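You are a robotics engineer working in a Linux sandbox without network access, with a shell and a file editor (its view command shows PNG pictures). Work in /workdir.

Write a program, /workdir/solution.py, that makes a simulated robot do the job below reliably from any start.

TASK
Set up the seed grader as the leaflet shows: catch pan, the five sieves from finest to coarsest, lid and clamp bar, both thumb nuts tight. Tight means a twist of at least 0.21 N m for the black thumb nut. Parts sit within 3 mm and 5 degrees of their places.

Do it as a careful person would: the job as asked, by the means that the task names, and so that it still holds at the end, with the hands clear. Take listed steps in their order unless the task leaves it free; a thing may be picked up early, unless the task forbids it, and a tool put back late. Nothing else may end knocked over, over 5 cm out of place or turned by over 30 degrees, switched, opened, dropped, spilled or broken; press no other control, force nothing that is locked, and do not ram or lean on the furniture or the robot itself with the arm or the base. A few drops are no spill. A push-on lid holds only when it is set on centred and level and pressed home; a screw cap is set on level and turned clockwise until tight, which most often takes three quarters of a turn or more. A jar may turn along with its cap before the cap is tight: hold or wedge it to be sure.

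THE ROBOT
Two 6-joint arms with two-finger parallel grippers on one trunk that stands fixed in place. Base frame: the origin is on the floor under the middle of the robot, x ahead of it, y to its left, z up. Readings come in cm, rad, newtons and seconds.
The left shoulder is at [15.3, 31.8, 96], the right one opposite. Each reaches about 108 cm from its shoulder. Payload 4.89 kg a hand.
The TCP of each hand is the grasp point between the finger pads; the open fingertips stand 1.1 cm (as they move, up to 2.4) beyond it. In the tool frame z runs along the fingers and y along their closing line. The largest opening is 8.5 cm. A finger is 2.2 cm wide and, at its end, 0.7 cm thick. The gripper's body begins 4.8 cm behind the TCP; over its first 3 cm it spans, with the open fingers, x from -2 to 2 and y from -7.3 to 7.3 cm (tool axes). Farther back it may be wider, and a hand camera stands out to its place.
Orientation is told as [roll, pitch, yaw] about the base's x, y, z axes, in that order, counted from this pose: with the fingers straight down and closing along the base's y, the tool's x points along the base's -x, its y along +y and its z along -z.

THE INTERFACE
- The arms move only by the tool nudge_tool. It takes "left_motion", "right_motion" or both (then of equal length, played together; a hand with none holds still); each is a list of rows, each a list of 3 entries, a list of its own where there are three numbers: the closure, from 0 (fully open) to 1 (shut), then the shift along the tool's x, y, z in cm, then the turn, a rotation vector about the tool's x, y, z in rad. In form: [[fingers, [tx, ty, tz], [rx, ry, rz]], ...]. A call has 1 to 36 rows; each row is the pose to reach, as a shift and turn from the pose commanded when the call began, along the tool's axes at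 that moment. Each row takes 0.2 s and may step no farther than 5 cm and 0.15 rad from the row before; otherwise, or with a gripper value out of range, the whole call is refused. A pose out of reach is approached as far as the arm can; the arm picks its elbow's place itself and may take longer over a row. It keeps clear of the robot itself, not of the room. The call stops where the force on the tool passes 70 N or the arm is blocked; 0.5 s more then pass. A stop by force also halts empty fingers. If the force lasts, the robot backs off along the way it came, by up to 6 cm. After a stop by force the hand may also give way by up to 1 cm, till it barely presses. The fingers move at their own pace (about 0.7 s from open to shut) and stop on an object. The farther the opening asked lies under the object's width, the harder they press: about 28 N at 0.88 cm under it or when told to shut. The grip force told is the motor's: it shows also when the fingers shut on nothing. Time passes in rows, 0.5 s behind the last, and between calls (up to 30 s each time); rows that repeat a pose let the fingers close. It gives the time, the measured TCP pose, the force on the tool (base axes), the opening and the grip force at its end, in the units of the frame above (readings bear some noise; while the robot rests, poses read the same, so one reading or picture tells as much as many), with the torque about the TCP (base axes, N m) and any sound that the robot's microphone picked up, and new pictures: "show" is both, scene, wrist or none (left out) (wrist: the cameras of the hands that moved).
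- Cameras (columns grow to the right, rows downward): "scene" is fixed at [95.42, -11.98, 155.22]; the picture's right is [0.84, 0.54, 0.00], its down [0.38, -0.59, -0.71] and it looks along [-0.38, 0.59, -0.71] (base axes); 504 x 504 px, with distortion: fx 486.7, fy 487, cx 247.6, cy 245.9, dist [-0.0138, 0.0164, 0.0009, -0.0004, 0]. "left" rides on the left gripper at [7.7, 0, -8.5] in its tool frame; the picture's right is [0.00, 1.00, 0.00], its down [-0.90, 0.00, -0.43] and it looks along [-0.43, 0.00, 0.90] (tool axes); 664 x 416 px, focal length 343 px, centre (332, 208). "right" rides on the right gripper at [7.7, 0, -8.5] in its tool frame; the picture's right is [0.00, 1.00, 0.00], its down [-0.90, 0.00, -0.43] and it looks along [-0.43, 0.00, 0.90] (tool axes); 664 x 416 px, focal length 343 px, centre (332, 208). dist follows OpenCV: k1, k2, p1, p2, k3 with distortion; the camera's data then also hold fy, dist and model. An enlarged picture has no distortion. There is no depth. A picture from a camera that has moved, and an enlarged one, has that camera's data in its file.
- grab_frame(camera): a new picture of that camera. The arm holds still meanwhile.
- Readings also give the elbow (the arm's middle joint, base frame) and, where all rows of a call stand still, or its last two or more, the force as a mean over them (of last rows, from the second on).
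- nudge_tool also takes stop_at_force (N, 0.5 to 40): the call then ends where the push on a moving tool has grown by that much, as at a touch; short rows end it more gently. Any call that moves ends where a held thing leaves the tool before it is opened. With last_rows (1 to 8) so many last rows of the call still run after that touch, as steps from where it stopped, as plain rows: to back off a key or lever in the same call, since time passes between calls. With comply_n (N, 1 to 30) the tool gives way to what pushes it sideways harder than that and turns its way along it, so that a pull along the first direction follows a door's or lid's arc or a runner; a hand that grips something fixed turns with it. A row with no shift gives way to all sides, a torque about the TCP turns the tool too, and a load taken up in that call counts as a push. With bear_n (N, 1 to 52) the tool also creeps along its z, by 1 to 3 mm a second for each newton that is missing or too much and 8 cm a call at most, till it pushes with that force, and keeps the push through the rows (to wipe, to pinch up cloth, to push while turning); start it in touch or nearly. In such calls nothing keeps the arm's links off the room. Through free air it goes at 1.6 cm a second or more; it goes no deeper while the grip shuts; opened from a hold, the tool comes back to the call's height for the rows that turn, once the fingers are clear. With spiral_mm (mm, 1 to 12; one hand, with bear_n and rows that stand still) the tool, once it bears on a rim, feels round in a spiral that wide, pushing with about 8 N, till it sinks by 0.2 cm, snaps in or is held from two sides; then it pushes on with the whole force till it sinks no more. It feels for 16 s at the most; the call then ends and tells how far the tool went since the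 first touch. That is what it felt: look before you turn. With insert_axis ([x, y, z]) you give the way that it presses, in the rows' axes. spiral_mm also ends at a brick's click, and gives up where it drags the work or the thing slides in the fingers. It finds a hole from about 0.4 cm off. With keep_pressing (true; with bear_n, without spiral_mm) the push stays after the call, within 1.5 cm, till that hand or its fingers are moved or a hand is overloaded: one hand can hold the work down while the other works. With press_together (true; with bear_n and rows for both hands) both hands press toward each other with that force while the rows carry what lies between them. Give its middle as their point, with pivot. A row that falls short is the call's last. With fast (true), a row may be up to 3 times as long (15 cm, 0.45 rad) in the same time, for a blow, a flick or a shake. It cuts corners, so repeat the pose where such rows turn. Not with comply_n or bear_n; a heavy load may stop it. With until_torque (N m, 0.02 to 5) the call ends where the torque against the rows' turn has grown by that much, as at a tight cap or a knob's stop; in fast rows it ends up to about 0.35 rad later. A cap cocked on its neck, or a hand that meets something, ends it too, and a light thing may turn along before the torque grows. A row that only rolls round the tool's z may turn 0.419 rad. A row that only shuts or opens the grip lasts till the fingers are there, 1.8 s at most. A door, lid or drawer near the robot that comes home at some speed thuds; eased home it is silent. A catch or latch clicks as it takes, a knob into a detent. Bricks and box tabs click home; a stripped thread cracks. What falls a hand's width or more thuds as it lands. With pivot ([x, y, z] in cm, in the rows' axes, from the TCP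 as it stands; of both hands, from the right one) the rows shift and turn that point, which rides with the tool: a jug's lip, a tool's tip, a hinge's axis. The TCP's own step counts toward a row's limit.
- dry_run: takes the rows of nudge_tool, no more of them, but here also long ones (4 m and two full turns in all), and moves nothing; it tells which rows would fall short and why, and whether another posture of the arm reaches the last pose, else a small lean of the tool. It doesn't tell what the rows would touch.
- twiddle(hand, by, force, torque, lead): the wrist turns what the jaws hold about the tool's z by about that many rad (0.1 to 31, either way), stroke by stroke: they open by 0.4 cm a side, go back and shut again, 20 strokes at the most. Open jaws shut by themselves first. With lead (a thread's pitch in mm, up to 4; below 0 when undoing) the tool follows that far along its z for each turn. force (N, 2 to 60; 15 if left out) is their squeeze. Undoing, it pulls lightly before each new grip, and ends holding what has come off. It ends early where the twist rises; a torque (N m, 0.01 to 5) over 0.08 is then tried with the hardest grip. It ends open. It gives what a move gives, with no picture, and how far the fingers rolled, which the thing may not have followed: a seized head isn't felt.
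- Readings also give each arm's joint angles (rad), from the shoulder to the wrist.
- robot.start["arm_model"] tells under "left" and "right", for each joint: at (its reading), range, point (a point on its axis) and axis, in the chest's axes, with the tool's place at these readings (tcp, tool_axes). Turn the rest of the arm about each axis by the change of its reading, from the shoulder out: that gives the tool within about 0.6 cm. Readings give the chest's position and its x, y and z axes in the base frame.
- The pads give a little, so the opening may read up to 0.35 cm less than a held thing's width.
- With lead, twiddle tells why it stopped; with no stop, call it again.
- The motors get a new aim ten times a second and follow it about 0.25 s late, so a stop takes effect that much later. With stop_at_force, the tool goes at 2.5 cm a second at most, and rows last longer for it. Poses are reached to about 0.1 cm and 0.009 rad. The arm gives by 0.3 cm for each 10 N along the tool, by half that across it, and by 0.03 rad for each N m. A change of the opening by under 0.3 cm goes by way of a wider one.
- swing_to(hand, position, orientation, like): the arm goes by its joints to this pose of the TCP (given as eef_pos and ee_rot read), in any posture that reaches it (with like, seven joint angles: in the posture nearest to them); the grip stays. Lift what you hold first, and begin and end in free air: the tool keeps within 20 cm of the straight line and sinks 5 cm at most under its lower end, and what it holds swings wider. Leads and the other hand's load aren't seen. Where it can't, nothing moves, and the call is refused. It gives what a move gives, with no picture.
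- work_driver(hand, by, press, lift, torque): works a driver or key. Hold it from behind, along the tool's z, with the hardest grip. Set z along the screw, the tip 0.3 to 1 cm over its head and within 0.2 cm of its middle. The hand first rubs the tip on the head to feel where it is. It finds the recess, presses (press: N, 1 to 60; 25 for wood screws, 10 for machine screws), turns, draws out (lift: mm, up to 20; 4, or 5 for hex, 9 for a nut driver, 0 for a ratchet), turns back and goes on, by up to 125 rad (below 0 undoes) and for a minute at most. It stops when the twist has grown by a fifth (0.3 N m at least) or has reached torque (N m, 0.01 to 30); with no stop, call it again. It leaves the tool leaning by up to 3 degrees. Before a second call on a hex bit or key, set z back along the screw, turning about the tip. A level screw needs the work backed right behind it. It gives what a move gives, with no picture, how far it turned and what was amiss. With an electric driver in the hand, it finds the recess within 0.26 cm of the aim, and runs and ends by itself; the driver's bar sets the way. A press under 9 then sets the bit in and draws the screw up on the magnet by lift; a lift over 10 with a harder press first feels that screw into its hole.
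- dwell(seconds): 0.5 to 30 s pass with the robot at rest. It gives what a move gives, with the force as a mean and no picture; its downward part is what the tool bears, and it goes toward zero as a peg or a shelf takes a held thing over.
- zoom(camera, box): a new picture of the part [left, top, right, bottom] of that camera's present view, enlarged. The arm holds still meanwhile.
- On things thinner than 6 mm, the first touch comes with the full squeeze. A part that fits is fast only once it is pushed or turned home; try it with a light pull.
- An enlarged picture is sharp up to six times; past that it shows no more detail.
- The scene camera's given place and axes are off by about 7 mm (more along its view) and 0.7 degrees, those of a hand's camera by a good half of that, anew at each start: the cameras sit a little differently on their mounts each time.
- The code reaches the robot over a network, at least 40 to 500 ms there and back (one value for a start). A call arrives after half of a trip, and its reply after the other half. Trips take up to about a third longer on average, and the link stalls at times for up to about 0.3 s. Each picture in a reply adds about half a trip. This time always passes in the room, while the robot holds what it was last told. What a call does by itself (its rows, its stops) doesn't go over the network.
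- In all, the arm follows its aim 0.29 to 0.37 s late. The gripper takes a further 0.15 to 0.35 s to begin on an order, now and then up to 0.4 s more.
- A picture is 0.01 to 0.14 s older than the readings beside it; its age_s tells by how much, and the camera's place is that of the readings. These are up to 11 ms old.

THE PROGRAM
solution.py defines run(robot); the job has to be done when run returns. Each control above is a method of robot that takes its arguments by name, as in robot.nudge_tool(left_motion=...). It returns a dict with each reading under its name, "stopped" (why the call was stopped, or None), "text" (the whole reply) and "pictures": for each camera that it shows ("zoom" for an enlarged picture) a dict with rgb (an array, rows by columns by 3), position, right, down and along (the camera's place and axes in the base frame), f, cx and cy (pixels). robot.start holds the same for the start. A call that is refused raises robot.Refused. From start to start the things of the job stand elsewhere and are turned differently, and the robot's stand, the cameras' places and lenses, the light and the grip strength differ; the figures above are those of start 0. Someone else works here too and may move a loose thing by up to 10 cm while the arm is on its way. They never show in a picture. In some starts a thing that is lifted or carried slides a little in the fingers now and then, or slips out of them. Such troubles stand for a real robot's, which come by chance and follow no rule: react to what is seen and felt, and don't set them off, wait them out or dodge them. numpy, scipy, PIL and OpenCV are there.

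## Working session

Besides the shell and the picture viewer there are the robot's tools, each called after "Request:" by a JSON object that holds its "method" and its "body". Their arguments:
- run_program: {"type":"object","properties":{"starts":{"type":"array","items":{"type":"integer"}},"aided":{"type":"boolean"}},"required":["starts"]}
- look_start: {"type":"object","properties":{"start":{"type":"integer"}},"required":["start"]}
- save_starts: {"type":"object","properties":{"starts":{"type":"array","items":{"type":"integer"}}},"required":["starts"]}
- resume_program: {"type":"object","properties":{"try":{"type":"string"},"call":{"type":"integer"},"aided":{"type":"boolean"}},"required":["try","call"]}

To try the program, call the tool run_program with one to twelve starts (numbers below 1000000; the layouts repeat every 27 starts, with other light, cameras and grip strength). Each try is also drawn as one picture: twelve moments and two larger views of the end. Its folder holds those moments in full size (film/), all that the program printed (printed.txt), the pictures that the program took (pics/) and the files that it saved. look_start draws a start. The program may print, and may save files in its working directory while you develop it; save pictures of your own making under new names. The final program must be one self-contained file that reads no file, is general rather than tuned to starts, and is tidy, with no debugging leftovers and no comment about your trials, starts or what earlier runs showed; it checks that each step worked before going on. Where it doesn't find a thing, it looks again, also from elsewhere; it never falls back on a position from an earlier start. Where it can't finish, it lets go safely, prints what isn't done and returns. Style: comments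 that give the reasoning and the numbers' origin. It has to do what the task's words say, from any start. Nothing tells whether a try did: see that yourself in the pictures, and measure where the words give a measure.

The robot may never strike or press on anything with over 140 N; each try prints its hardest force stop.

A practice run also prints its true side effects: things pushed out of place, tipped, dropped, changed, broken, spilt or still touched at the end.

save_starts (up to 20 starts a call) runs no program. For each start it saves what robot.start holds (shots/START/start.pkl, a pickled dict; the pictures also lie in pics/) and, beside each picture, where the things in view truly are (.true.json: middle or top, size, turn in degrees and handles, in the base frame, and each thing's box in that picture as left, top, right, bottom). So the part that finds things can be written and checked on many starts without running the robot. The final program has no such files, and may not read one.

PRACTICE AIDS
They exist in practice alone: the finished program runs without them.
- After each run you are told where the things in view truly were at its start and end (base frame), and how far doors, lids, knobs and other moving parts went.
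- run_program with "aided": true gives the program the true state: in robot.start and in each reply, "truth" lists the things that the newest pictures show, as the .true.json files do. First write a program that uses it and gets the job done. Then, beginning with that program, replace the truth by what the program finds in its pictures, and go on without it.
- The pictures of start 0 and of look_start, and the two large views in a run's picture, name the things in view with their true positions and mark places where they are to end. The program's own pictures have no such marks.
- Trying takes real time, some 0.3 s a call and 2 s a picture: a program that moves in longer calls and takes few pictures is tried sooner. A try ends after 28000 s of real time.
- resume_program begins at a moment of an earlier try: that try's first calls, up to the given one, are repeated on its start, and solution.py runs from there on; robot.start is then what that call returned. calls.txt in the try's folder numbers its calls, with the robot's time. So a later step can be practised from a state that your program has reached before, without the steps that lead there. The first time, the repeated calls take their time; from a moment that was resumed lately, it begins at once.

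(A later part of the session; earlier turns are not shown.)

Request:
{"method": "run_program", "body": {"starts": [1,2,5,12], "aided": true}}

```text
start 1: the program ran to its end; ended at 1700 s after 600 calls; force stops 0; side effects: none; picture: runs/025_start1/film.png
truly, at the start (base frame, cm): seed grader stand middle [88.2, -5.0, 86.6], turned -78.0 degrees; catch pan middle [95.6, 16.3, 75.6], turned 164.0 degrees; blue sieve middle [87.5, -22.7, 75.6], turned -79.0 degrees; green sieve middle [84.5, 15.3, 75.6], turned 172.0 degrees; yellow sieve middle [70.6, -38.5, 75.6], turned 176.0 degrees; orange sieve middle [66.9, -5.2, 75.6], turned -159.0 degrees; red sieve middle [68.3, -27.1, 75.6], turned 12.0 degrees; white sieve lid middle [66.9, 9.2, 75.2], turned -14.0 degrees; clamp bar middle [76.2, 0.2, 74.6], turned -82.0 degrees; black thumb nut middle [95.8, -29.3, 74.9], turned -53.0 degrees; black thumb nut middle [67.5, -18.3, 74.9], turned 42.0 degrees; grey cage middle [77.5, 38.5, 76.1], turned -90.0 degrees; grey cage middle [84.0, 38.5, 76.1], turned -90.0 degrees; orange nozzle middle [75.5, 48.2, 76.8], turned -90.0 degrees; grey cage middle [90.5, 38.5, 76.1], turned -90.0 degrees
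truly, at the end (base frame, cm): seed grader stand middle [88.0, -4.6, 86.6], turned -77.0 degrees; catch pan middle [88.0, -4.5, 80.0], turned -150.0 degrees; blue sieve middle [88.0, -4.6, 82.6], turned -79.0 degrees; green sieve middle [88.0, -4.6, 85.2], turned 173.0 degrees; yellow sieve middle [88.0, -4.6, 87.8], turned 177.0 degrees; orange sieve middle [87.9, -4.6, 90.4], turned -160.0 degrees; red sieve middle [87.9, -4.6, 93.0], turned 14.0 degrees; white sieve lid middle [87.9, -4.5, 95.2], turned -12.0 degrees; clamp bar middle [88.0, -4.6, 97.2], turned -77.0 degrees; black thumb nut middle [89.3, -10.7, 98.7], turned -72.0 degrees; black thumb nut middle [86.6, 1.4, 98.7], turned 14.0 degrees
Mishap: the right hand touched something on its way.
Mishap: the right hand touched something on its way.
Mishap: the right hand touched something on its way.
Mishap: the right hand touched something on its way.
The grader is set up and both nuts are tight.
stock 10 [88.16 -4.96] 101.8 cat:l-10* cat:r0 stock 10 [88.19 -4.95] 101.8 cat:r0 slid0.65 ! ! ! ! stock 10 [88.15 -4.94] 101.8 cat:r0 (8) blu:r0 gre:l-4* gre:r-2 yel:r-4 ora:r-8 red:r-10 lid:r-12 cla:l30 fir:l-14 sec:r-12 T97.79 T97.79 | fitted 10 cpu 101

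start 2: the program ran to its end; ended at 1592 s after 770 calls; force stops 0; side effects: none; picture: runs/025_start2/film.png
truly, at the start (base frame, cm): seed grader stand middle [62.1, 50.4, 86.6], turned 149.0 degrees; catch pan middle [48.6, 67.8, 75.6], turned -65.0 degrees; blue sieve middle [68.2, 63.4, 75.6], turned 129.0 degrees; green sieve middle [44.9, 81.7, 75.6], turned 22.0 degrees; yellow sieve middle [82.2, 32.8, 75.6], turned 51.0 degrees; orange sieve middle [61.8, 71.6, 75.6], turned -54.0 degrees; red sieve middle [88.8, 44.7, 75.6], turned -92.0 degrees; white sieve lid middle [38.9, 60.2, 75.2], turned 94.0 degrees; clamp bar middle [50.0, 44.5, 74.6], turned -57.0 degrees; black thumb nut middle [77.6, 41.8, 74.9], turned -151.0 degrees; black thumb nut middle [71.7, 27.9, 74.9], turned -104.0 degrees; grey cage middle [27.6, 82.0, 76.1], turned -45.0 degrees
truly, at the end (base frame, cm): seed grader stand middle [61.9, 50.2, 86.6], turned 151.0 degrees; catch pan middle [61.9, 50.3, 80.0], turned -69.0 degrees; blue sieve middle [61.9, 50.3, 82.6], turned 67.0 degrees; green sieve middle [61.9, 50.3, 85.2], turned 24.0 degrees; yellow sieve middle [61.8, 50.3, 87.8], turned 81.0 degrees; orange sieve middle [61.9, 50.3, 90.4], turned -52.0 degrees; red sieve middle [61.9, 50.4, 93.0], turned -90.0 degrees; white sieve lid middle [62.0, 50.3, 95.2], turned 95.0 degrees; clamp bar middle [62.0, 50.2, 97.2], turned -29.0 degrees; black thumb nut middle [67.3, 47.2, 99.5], turned -150.0 degrees; black thumb nut middle [56.5, 53.2, 99.4], turned 20.0 degrees
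Mishap: the fingers did not get round the first nut.
Mishap: the first nut is not on its rod.
Mishap: the first nut is nowhere to be seen.
Mishap: the first nut is nowhere to be seen.
Mishap: the first nut is nowhere to be seen.
Mishap: the first nut is nowhere to be seen.
Mishap: the first nut is nowhere to be seen.
Not done: the first nut is not in place.
Not done: the first nut is not tight.
Not done: the second nut is not tight.
stock 10 [62.17 50.47] 149.3 cat:l0 blu:l8* blu:l0 gre:l0 yel:l10* yel:l0 ora:l0 red:l0 lid:l0 cla:l40 (96) fir:l6 ! stock 2 [62.18 50.46] 149.3 fir:l0 sec:l20 ! T0.00 stock 0 [61.87 50.28] 150.8 stock 0 [61.98 50.35] 151.3 stock 0 [61.81 50.46] 151.4 ! stock 0 [63.65 50.68] 150.0 stock 0 [61.97 50.36] 151.4 stock 0 [63.57 50.7 ] 150.0 ! stock 0 [63.32 51.55] 150.5 stock 0 [61.96 50.37] 151.4 stock 0 [63.33 50.86] 149.9 ! stock 0 [61.92 50.37] 151.4 stock 0 [61.97 50.41] 151.3 stock 0 [63.38 50.83] 149.8 ! stock 0 [61.96 50.36] 151.4 stock 0 [61.96 50.38] 151.3 stock 0 [63.44 50.81] 150.2 ! | fitted 9 cpu 205

start 5: the program ran to its end; ended at 1126 s after 516 calls; force stops 0; side effects: none; picture: runs/025_start5/film.png
truly, at the start (base frame, cm): seed grader stand middle [84.6, -13.8, 86.6], turned 97.0 degrees; catch pan middle [78.9, 1.7, 75.6], turned 3.0 degrees; blue sieve middle [93.9, -43.6, 75.6], turned 142.0 degrees; green sieve middle [92.0, 10.8, 75.6], turned -21.0 degrees; yellow sieve middle [71.4, -45.5, 75.6], turned 109.0 degrees; orange sieve middle [74.6, 13.8, 75.6], turned 76.0 degrees; red sieve middle [70.6, -19.1, 75.6], turned 69.0 degrees; white sieve lid middle [66.3, -4.0, 75.2], turned -58.0 degrees; clamp bar middle [80.9, -30.9, 74.6], turned -153.0 degrees; black thumb nut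 middle [67.3, -33.0, 74.9], turned -57.0 degrees; black thumb nut middle [96.7, -23.4, 74.9], turned -85.0 degrees
truly, at the end (base frame, cm): seed grader stand middle [84.5, -13.7, 86.6], turned 98.0 degrees; catch pan middle [84.6, -13.8, 80.0], turned 10.0 degrees; blue sieve middle [84.6, -13.8, 82.6], turned 142.0 degrees; green sieve middle [84.5, -13.7, 85.2], turned -23.0 degrees; yellow sieve middle [84.5, -13.8, 87.8], turned 110.0 degrees; orange sieve middle [84.5, -13.8, 90.4], turned 74.0 degrees; red sieve middle [84.5, -13.8, 93.0], turned 67.0 degrees; white sieve lid middle [84.5, -13.9, 95.2], turned -57.0 degrees; clamp bar middle [84.5, -13.8, 97.2], turned -82.0 degrees; black thumb nut middle [85.4, -19.9, 99.5], turned -57.0 degrees; black thumb nut middle [83.7, -7.6, 99.4], turned 53.0 degrees; black end cap middle [67.5, 46.5, 74.9], turned -90.0 degrees
Mishap: the first nut does not get tight.
Mishap: the fingers did not get round the first nut.
Mishap: the right hand touched something on its way.
Mishap: the stand is nowhere to be seen.
Mishap: the stand is nowhere to be seen.
Mishap: the stand is nowhere to be seen.
Not done: the first nut is not tight.
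Not done: the second nut is not tight.
stock 10 [ 84.64 -13.85] 97.5 cat:r0 blu:r0 gre:l-6* stock 8 [ 84.66 -13.81] 97.4 gre:l-6* gre:r0 yel:r0 ora:r0 red:r0 lid:r0 cla:r0 (36) fir:r30 sec:r0 ! T97.36 stock 0 [ 82.33 -17.64] 96.9 ! T97.36 ! ! ! ! | fitted 10 cpu 105

start 12: the program ran to its end; ended at 1569 s after 627 calls; force stops 1, the hardest at 86 N; side effects: sieve lid on the floor; picture: runs/025_start12/film.png
truly, at the start (base frame, cm): seed grader stand middle [67.9, 59.7, 86.6], turned 113.0 degrees; catch pan middle [47.1, 65.8, 75.6], turned -14.0 degrees; blue sieve middle [67.0, 38.0, 75.6], turned 75.0 degrees; green sieve middle [37.1, 78.8, 75.6], turned -130.0 degrees; yellow sieve middle [79.0, 44.7, 75.6], turned 109.0 degrees; orange sieve middle [46.5, 86.5, 75.6], turned 27.0 degrees; red sieve middle [75.6, 27.8, 75.6], turned 179.0 degrees; white sieve lid middle [29.7, 69.9, 75.2], turned -109.0 degrees; clamp bar middle [51.2, 47.9, 74.6], turned 95.0 degrees; black thumb nut middle [89.5, 55.7, 74.9], turned -161.0 degrees; black thumb nut middle [58.5, 32.9, 74.9], turned 171.0 degrees; orange nozzle middle [15.8, 91.0, 76.8], turned -45.0 degrees; grey cage middle [24.0, 85.6, 76.1], turned -45.0 degrees; grey cage middle [28.6, 90.2, 76.1], turned -45.0 degrees; orange nozzle middle [12.7, 94.0, 76.8], turned -45.0 degrees; orange nozzle middle [9.7, 97.1, 76.8], turned -45.0 degrees
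truly, at the end (base frame, cm): seed grader stand middle [64.3, 58.9, 86.6], turned 90.0 degrees; catch pan middle [74.3, 63.6, 75.6], turned -15.0 degrees; blue sieve middle [56.6, 59.0, 77.9], turned 68.0 degrees; green sieve middle [51.5, 59.4, 76.7], turned -117.0 degrees; yellow sieve middle [44.8, 54.8, 75.6], turned 99.0 degrees; orange sieve middle [40.2, 51.4, 77.9], turned -72.0 degrees; red sieve middle [37.0, 50.7, 77.9], turned 103.0 degrees; white sieve lid middle [10.9, 40.5, 1.2], turned -27.0 degrees; clamp bar middle [64.3, 58.9, 97.2], turned 90.0 degrees; black thumb nut middle [64.4, 65.1, 99.3], turned 178.0 degrees; black thumb nut middle [64.3, 52.7, 99.4], turned 55.0 degrees
Mishap: the fingers did not get round the first nut.
Mishap: the first nut is not on its rod.
Mishap: the stand is nowhere to be seen.
Mishap: the left arm was stopped in row 15 (left hand): the force on the tool passed its limit at 86 N (the readings are from after the stop); the commanded pose is now the measured one.
Mishap: the stand is nowhere to be seen.
Mishap: the stand is nowhere to be seen.
Mishap: the pictures disagree on where the stand is.
Not done: the first nut is not in place.
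Not done: the first nut is not tight.
Not done: the second nut is not tight.
stock 10 [67.8  59.79] 112.8 cat:l0 blu:l0 gre:l0 yel:l-10* (28) yel:l0 ora:l0 red:l0 lid:l2 cla:l0 fir:l8 ! stock 2 [67.81 59.79] 112.7 fir:l8 sec:l0 slid0.36 ! T0.00 stock 0 [67.92 58.96] 112.6 ! stock 0 [69.83 61.53] 133.9 stock 1 [62.46 62.65] -19.2 fir:l14 ! stock 0 [64.62 60.12] -21.6 stock 0 [64.91 58.28] -17.4 ! stock 0 [64.83 58.44] -18.5 stock 0 [64.34 58.29] -43.5 ! ! | fitted 9 cpu 189
```

```bash
cd /workdir && for s in 1 2 5 12; do echo == $s; grep "SEAT\|HOME\|TAKE.*False\|TIGHTEN\|TROUBLE" runs/025_start$s/dbg.txt | sed 's/array//g; s/np.float..//g' | cut -c1-190 | head -42; done
```

```text
== 1
38 HOME catch pan 0.0 2 [ 0.05 -0.1   0.03 -0.   -0.    0.  ]
78 TROUBLE the right hand touched something on its way
81 TROUBLE the right hand touched something on its way
84 TROUBLE the right hand touched something on its way
87 TROUBLE the right hand touched something on its way
96 HOME catch pan 0.0 2 [ 0.05  0.02  0.02  0.    0.   -0.  ]
144 HOME catch pan 0.6 8 [ 0.07  0.06  0.26  0.   -0.   -0.  ]
149 SEAT catch pan [0.03 0.12 0.  ] 0.76 true [ 0.05  0.14 -0.  ] 0 stand (([0.04, 0.02, 0.  ]), (-0.0), (0.64)) true (([ 0.05, -0.06]), (0.2))
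168 HOME blue sieve 0.6 2 [-0.02  0.09  0.02  0.   -0.   -0.  ]
173 SEAT blue sieve [-0.05  0.1   0.  ] 0.69 true [-0.05  0.04 -0.  ] 0 stand (([0.04, 0.03, 0.  ]), (-0.0), (0.63)) true (([ 0.05, -0.06]), (0.2))
188 HOME green sieve 0.0 2 [-0.08 -0.1   0.01 -0.    0.   -0.  ]
211 HOME green sieve 0.6 2 [-0.04 -0.01  0.04  0.   -0.    0.  ]
215 SEAT green sieve [-0.02 -0.05  0.  ] 0.76 true [ 0.05 -0.06 -0.  ] 0 stand (([ 0.03, -0.01,  0.  ]), (-0.2), (0.65)) true (([ 0.05, -0.06]), (0.2))
231 HOME yellow sieve 0.6 2 [0.12 0.01 0.01 0.   0.   0.  ]
235 SEAT yellow sieve [ 0.1  -0.04  0.  ] 0.79 true [ 0.15 -0.06 -0.  ] 0 stand (([ 0.04, -0.02,  0.  ]), (-0.2), (0.62)) true (([ 0.05, -0.06]), (0.2))
251 HOME orange sieve 0.6 2 [-0.02 -0.03  0.06  0.    0.   -0.  ]
255 SEAT orange sieve [-0.01 -0.07  0.  ] 0.73 true [ 0.05 -0.16 -0.  ] 0 stand (([ 0.04, -0.03,  0.  ]), (-0.1), (0.6)) true (([ 0.05, -0.06]), (0.2))
274 HOME red sieve 0.6 2 [-0.02 -0.02  0.03  0.    0.   -0.  ]
280 SEAT red sieve [-0.01 -0.06  0.  ] 0.75 true [ 0.05 -0.16 -0.  ] 0 stand (([0.04, 0.01, 0.  ]), (-0.2), (0.61)) true (([ 0.05, -0.06]), (0.2))
298 HOME lid 0.6 2 [-0.06  0.02  0.01  0.    0.   -0.  ]
302 SEAT lid [-0.08  0.    0.  ] 0.84 true [-0.05 -0.06  0.  ] 0 stand (([ 0.03, -0.  ,  0.  ]), (-0.2), (0.64)) true (([ 0.05, -0.06]), (0.2))
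319 HOME clamp bar 2.6000000000000085 2 [ 0.05 -0.03 -0.02  0.    0.   -0.  ]
323 SEAT clamp bar [ 0.06 -0.03  0.  ] 0.74 true [ 0.15 -0.06  0.  ] 0 stand None true (([ 0.05, -0.06]), (0.2))
340 HOME first nut 0.6500000000000057 2 [-0.01 -0.01 -0.03 -0.   -0.    0.  ]
346 SEAT first nut [0.01 0.   0.  ] 0.79 true [ 0.12 -0.02  0.  ] 0 stand (([-0.02,  0.15,  0.  ]), (0.3), (0.64)) true (([ 0.05, -0.06]), (0.2))
363 HOME second nut 0.6500000000000057 2 [-0.02 -0.01 -0.01  0.   -0.    0.  ]
369 SEAT second nut [-0.05 -0.    0.  ] 0.71 true [ 0.08 -0.09  0.  ] 0 stand None true (([ 0.05, -0.06]), (0.2))
369 TIGHTEN first nut
375 SEAT first nut [-0.07 -0.05  0.  ] 0.61 true [ 0.12 -0.02  0.  ] 0 stand None true (([ 0.05, -0.06]), (0.2))
482 SEAT first nut [-0.34  0.34  0.  ] 0.66 true [-0.28  0.28 -0.04] 0 stand None true (([-0.15,  0.34]), (1.2))
482 TIGHTEN second nut
488 SEAT second nut [-0.08  0.33  0.  ] 0.57 true [-0.02  0.41  0.  ] 0 stand None true (([-0.15,  0.34]), (1.2))
599 SEAT second nut [-0.17  0.39  0.  ] 0.62 true [-0.12  0.31 -0.04] 0 stand None true (([-0.15,  0.34]), (1.2))
== 2
37 HOME catch pan 0.6 2 [ 0.03  0.02  0.02 -0.   -0.   -0.  ]
42 SEAT catch pan [0.08 0.17 0.  ] 0.47 true [-0.07 -0.07 -0.  ] 0 stand (([-0.02,  0.02,  0.  ]), (0.0), (0.71)) true (([-0.07, -0.07]), (-0.3))
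57 HOME blue sieve 0.0 2 [-0.01 -0.02  0.    0.   -0.    0.  ]
76 HOME blue sieve 0.6 2 [ 0.03 -0.03  0.05 -0.   -0.    0.  ]
80 SEAT blue sieve [-0.02  0.1   0.  ] 0.66 true [-0.07  0.03 -0.  ] 0 stand (([-0.01, -0.03,  0.  ]), (0.1), (0.61)) true (([-0.07, -0.07]), (-0.3))
99 HOME green sieve 0.6 2 [ 0.06  0.01  0.04  0.    0.   -0.  ]
103 SEAT green sieve [0.06 0.06 0.  ] 0.62 true [-0.07  0.03 -0.  ] 0 stand (([-0.01, -0.05,  0.  ]), (0.1), (0.63)) true (([-0.07, -0.07]), (-0.3))
119 HOME yellow sieve 0.0 2 [-0.01  0.01 -0.01  0.    0.   -0.  ]
135 HOME yellow sieve 0.6 2 [ 0.03  0.02  0.02  0.   -0.   -0.  ]
139 SEAT yellow sieve [-0.09  0.07  0.  ] 0.72 true [-0.17  0.03 -0.  ] 0 stand (([-0.01, -0.03,  0.  ]), (0.1), (0.61)) true (([-0.07, -0.07]), (-0.3))
155 HOME orange sieve 0.6 2 [ 0.01 -0.02  0.04  0.   -0.   -0.  ]
159 SEAT orange sieve [-0.02  0.01  0.  ] 0.76 true [-0.07 -0.07 -0.  ] 0 stand (([-0.04, -0.03,  0.  ]), (0.2), (0.59)) true (([-0.07, -0.07]), (-0.3))
175 HOME red sieve 0.6 2 [-0.06  0.08  0.04  0.   -0.01 -0.  ]
179 SEAT red sieve [-0.04  0.11  0.  ] 0.7 true [-0.17  0.03 -0.  ] 0 stand (([-0.02, -0.03,  0.  ]), (0.2), (0.57)) true (([-0.07, -0.07]), (-0.3))
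197 HOME lid 0.6 2 [ 0.05  0.04 -0.01  0.    0.   -0.  ]
201 SEAT lid [0.06 0.03 0.  ] 0.89 true [-0.07  0.03  0.  ] 0 stand (([ 0.01, -0.05,  0.  ]), (0.2), (0.56)) true (([-0.07, -0.07]), (-0.3))
312 HOME clamp bar 2.6000000000000085 96 [ 0.01 -0.1   0.   -0.    0.01 -0.01]
316 SEAT clamp bar [ 0.06 -0.08  0.  ] 0.81 true [ 0.03 -0.17  0.  ] 0 stand None true (([-0.07, -0.07]), (-0.3))
324 TROUBLE the fingers did not get round the first nut
358 HOME first nut 0.6500000000000057 2 [-0.09 -0.01 -0.03  0.    0.01  0.  ]
362 SEAT first nut [-0.1  -0.01  0.  ] 0.57 true [-0.15 -0.12  0.  ] 0 stand None true (([-0.08, -0.06]), (-0.3))
379 HOME second nut 0.6500000000000057 2 [-0.01  0.04 -0.03 -0.    0.   -0.  ]
383 SEAT second nut [-0.02  0.06  0.  ] 0.59 true [-0.11 -0.1   0.  ] 0 stand None true (([-0.08, -0.06]), (0.7))
383 TIGHTEN first nut
388 SEAT first nut [-0.05 -0.03  0.  ] 0.57 true [-0.15 -0.12  0.  ] 0 stand None true (([-0.08, -0.06]), (0.7))
495 TROUBLE the first nut is not on its rod
552 TROUBLE the first nut is nowhere to be seen
605 TROUBLE the first nut is nowhere to be seen
658 TROUBLE the first nut is nowhere to be seen
713 TROUBLE the first nut is nowhere to be seen
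768 TROUBLE the first nut is nowhere to be seen
== 5
38 HOME catch pan 0.6 2 [ 0.08 -0.01  0.05  0.   -0.    0.  ]
42 SEAT catch pan [ 0.08 -0.03  0.  ] 0.62 true [-0.04  0.05 -0.  ] 0 stand (([-0.01, -0.01,  0.  ]), (-0.1), (0.73)) true (([-0.04,  0.05]), (-0.5))
59 HOME blue sieve 0.6 2 [ 0.05  0.01  0.04  0.   -0.   -0.  ]
63 SEAT blue sieve [ 0.09 -0.02  0.  ] 0.67 true [ 0.06  0.05 -0.  ] 0 stand (([-0.03, -0.04,  0.  ]), (-0.0), (0.69)) true (([-0.04,  0.05]), (-0.5))
97 HOME green sieve 0.0 2 [-0.04  0.01  0.   -0.   -0.   -0.  ]
117 HOME green sieve 0.6 2 [-0.01  0.02  0.02  0.    0.   -0.  ]
121 SEAT green sieve [-0.   -0.04  0.  ] 0.79 true [-0.06  0.01 -0.  ] 0 stand (([-0.02, -0.03,  0.  ]), (0.0), (0.71)) true (([-0.06,  0.01]), (-0.4))
138 HOME yellow sieve 0.6 2 [ 0.06 -0.07  0.   -0.    0.   -0.  ]
142 SEAT yellow sieve [ 0.07 -0.05  0.  ] 0.68 true [ 0.04  0.01 -0.  ] 0 stand (([-0.02, -0.04,  0.  ]), (-0.0), (0.71)) true (([-0.06,  0.01]), (-0.4))
160 HOME orange sieve 0.6 2 [-0.03 -0.    0.04  0.   -0.   -0.  ]
164 SEAT orange sieve [ 0.03 -0.04  0.  ] 0.7 true [-0.06  0.01 -0.  ] 0 stand (([-0.02, -0.06,  0.  ]), (-0.0), (0.72)) true (([-0.06,  0.01]), (-0.4))
181 HOME red sieve 0.6 2 [ 0.03  0.03  0.02  0.   -0.   -0.  ]
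185 SEAT red sieve [0.1 0.  0. ] 0.74 true [ 0.04  0.11 -0.  ] 0 stand (([-0.01, -0.06,  0.  ]), (0.1), (0.7)) true (([-0.06,  0.01]), (-0.4))
202 HOME lid 0.6 2 [ 0.11 -0.01  0.03  0.   -0.    0.  ]
206 SEAT lid [ 0.12 -0.06  0.  ] 0.93 true [0.04 0.01 0.  ] 0 stand (([-0.02, -0.04,  0.  ]), (-0.0), (0.71)) true (([-0.06,  0.01]), (-0.4))
259 HOME clamp bar 2.6000000000000085 36 [ 0.04  0.11 -0.03  0.    0.   -0.  ]
263 SEAT clamp bar [ 0.01 -0.06  0.  ] 0.62 true [-0.06  0.11  0.  ] 0 stand None true (([-0.06,  0.01]), (-0.4))
284 HOME first nut 0.6500000000000057 2 [-0.04  0.01 -0.05  0.    0.    0.  ]
288 SEAT first nut [-0.05 -0.01  0.  ] 0.57 true [-0.05  0.06  0.  ] 0 stand None true (([-0.06,  0.01]), (-0.4))
304 HOME second nut 0.6500000000000057 2 [-0.01  0.01 -0.03 -0.    0.    0.  ]
308 SEAT second nut [-0.04  0.01  0.  ] 0.65 true [-0.06  0.06  0.  ] 0 stand None true (([-0.06,  0.01]), (-0.4))
308 TIGHTEN first nut
314 SEAT first nut [ 0.02 -0.04  0.  ] 0.66 true [-0.05  0.06  0.  ] 0 stand None true (([-0.06,  0.01]), (-0.4))
433 TROUBLE the first nut does not get tight
456 TIGHTEN first nut
459 TROUBLE the fingers did not get round the first nut
461 TROUBLE the right hand touched something on its way
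481 TROUBLE the stand is nowhere to be seen
498 TROUBLE the stand is nowhere to be seen
515 TROUBLE the stand is nowhere to be seen
== 12
36 HOME catch pan 0.6 2 [ 0.08 -0.05  0.08 -0.   -0.   -0.  ]
41 SEAT catch pan [ 0.   -0.01  0.  ] 0.61 true [ 0.   -0.09 -0.  ] 0 stand (([0.01, 0.03, 0.  ]), (0.0), (0.75)) true (([ 0.1 , -0.09]), (0.2))
59 HOME blue sieve 0.6 2 [-0.02  0.01  0.03  0.    0.   -0.  ]
63 SEAT blue sieve [-0.05  0.02  0.  ] 0.74 true [ 0.   -0.09 -0.  ] 0 stand (([0.01, 0.02, 0.  ]), (0.0), (0.73)) true (([ 0.1 , -0.09]), (0.2))
84 HOME green sieve 0.6 2 [ 0.1  -0.    0.06 -0.    0.    0.  ]
88 SEAT green sieve [0.08 0.01 0.  ] 0.76 true [ 0.1  -0.09 -0.  ] 0 stand (([0.01, 0.02, 0.  ]), (-0.0), (0.75)) true (([ 0.1 , -0.09]), (0.2))
127 HOME yellow sieve 0.0 28 [ 0.23 -0.01  0.26  0.    0.01  0.  ]
145 HOME yellow sieve 0.6 2 [-0.07 -0.04 -0.02 -0.   -0.    0.  ]
149 SEAT yellow sieve [-0.11 -0.15  0.  ] 0.63 true [ 0.   -0.19 -0.  ] 0 stand (([-0.  , -0.04,  0.  ]), (0.2), (0.74)) true (([ 0.1 , -0.09]), (0.2))
166 HOME orange sieve 0.6 2 [ 0.07 -0.05  0.08  0.   -0.   -0.  ]
172 SEAT orange sieve [ 0.02 -0.02  0.  ] 0.7 true [ 0.1  -0.09 -0.  ] 0 stand (([-0.  , -0.01,  0.  ]), (0.0), (0.72)) true (([ 0.1 , -0.09]), (0.2))
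188 HOME red sieve 0.6 2 [ 0.03  0.02 -0.    0.   -0.   -0.  ]
192 SEAT red sieve [-0.01  0.06  0.  ] 0.69 true [ 0.    0.01 -0.  ] 0 stand (([-0.01,  0.01,  0.  ]), (0.0), (0.71)) true (([ 0.1 , -0.09]), (0.2))
208 HOME lid 0.6 2 [ 0.   -0.01  0.07  0.   -0.    0.  ]
212 SEAT lid [-0.01 -0.    0.  ] 0.93 true [ 0.   -0.09  0.  ] 0 stand (([-0.01,  0.02,  0.  ]), (-0.1), (0.74)) true (([ 0.1 , -0.09]), (0.2))
229 HOME clamp bar 2.6000000000000085 2 [ 0.03  0.06 -0.05  0.   -0.    0.  ]
233 SEAT clamp bar [0.04 0.08 0.  ] 0.63 true [0.1  0.01 0.  ] 0 stand None true (([ 0.1 , -0.09]), (0.2))
242 TROUBLE the fingers did not get round the first nut
278 HOME first nut 0.6500000000000057 2 [ 0.01  0.01 -0.04 -0.    0.   -0.  ]
282 SEAT first nut [-0.02 -0.    0.  ] 0.65 true [-0.02 -0.11  0.  ] 0 stand None true (([-0.01, -0.09]), (0.3))
300 HOME second nut 0.6500000000000057 2 [-0.02 -0.03  0.   -0.   -0.    0.  ]
304 SEAT second nut [-0.03 -0.    0.  ] 0.65 true [ 0.09 -0.07  0.  ] 0 stand None true (([-0.01, -0.09]), (0.3))
304 TIGHTEN first nut
309 SEAT first nut [-0.02 -0.01  0.  ] 0.79 true [-0.02 -0.11  0.  ] 0 stand None true (([-0.01, -0.09]), (0.3))
414 TROUBLE the first nut is not on its rod
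461 TROUBLE the stand is nowhere to be seen
502 TROUBLE the left arm was stopped in row 15 (left hand): the force on the tool passed its limit at 86 N (the readings are from after the stop); the commanded pose is now the measured one
552 TROUBLE the stand is nowhere to be seen
608 TROUBLE the stand is nowhere to be seen
626 TROUBLE the pictures disagree on where the stand is
```

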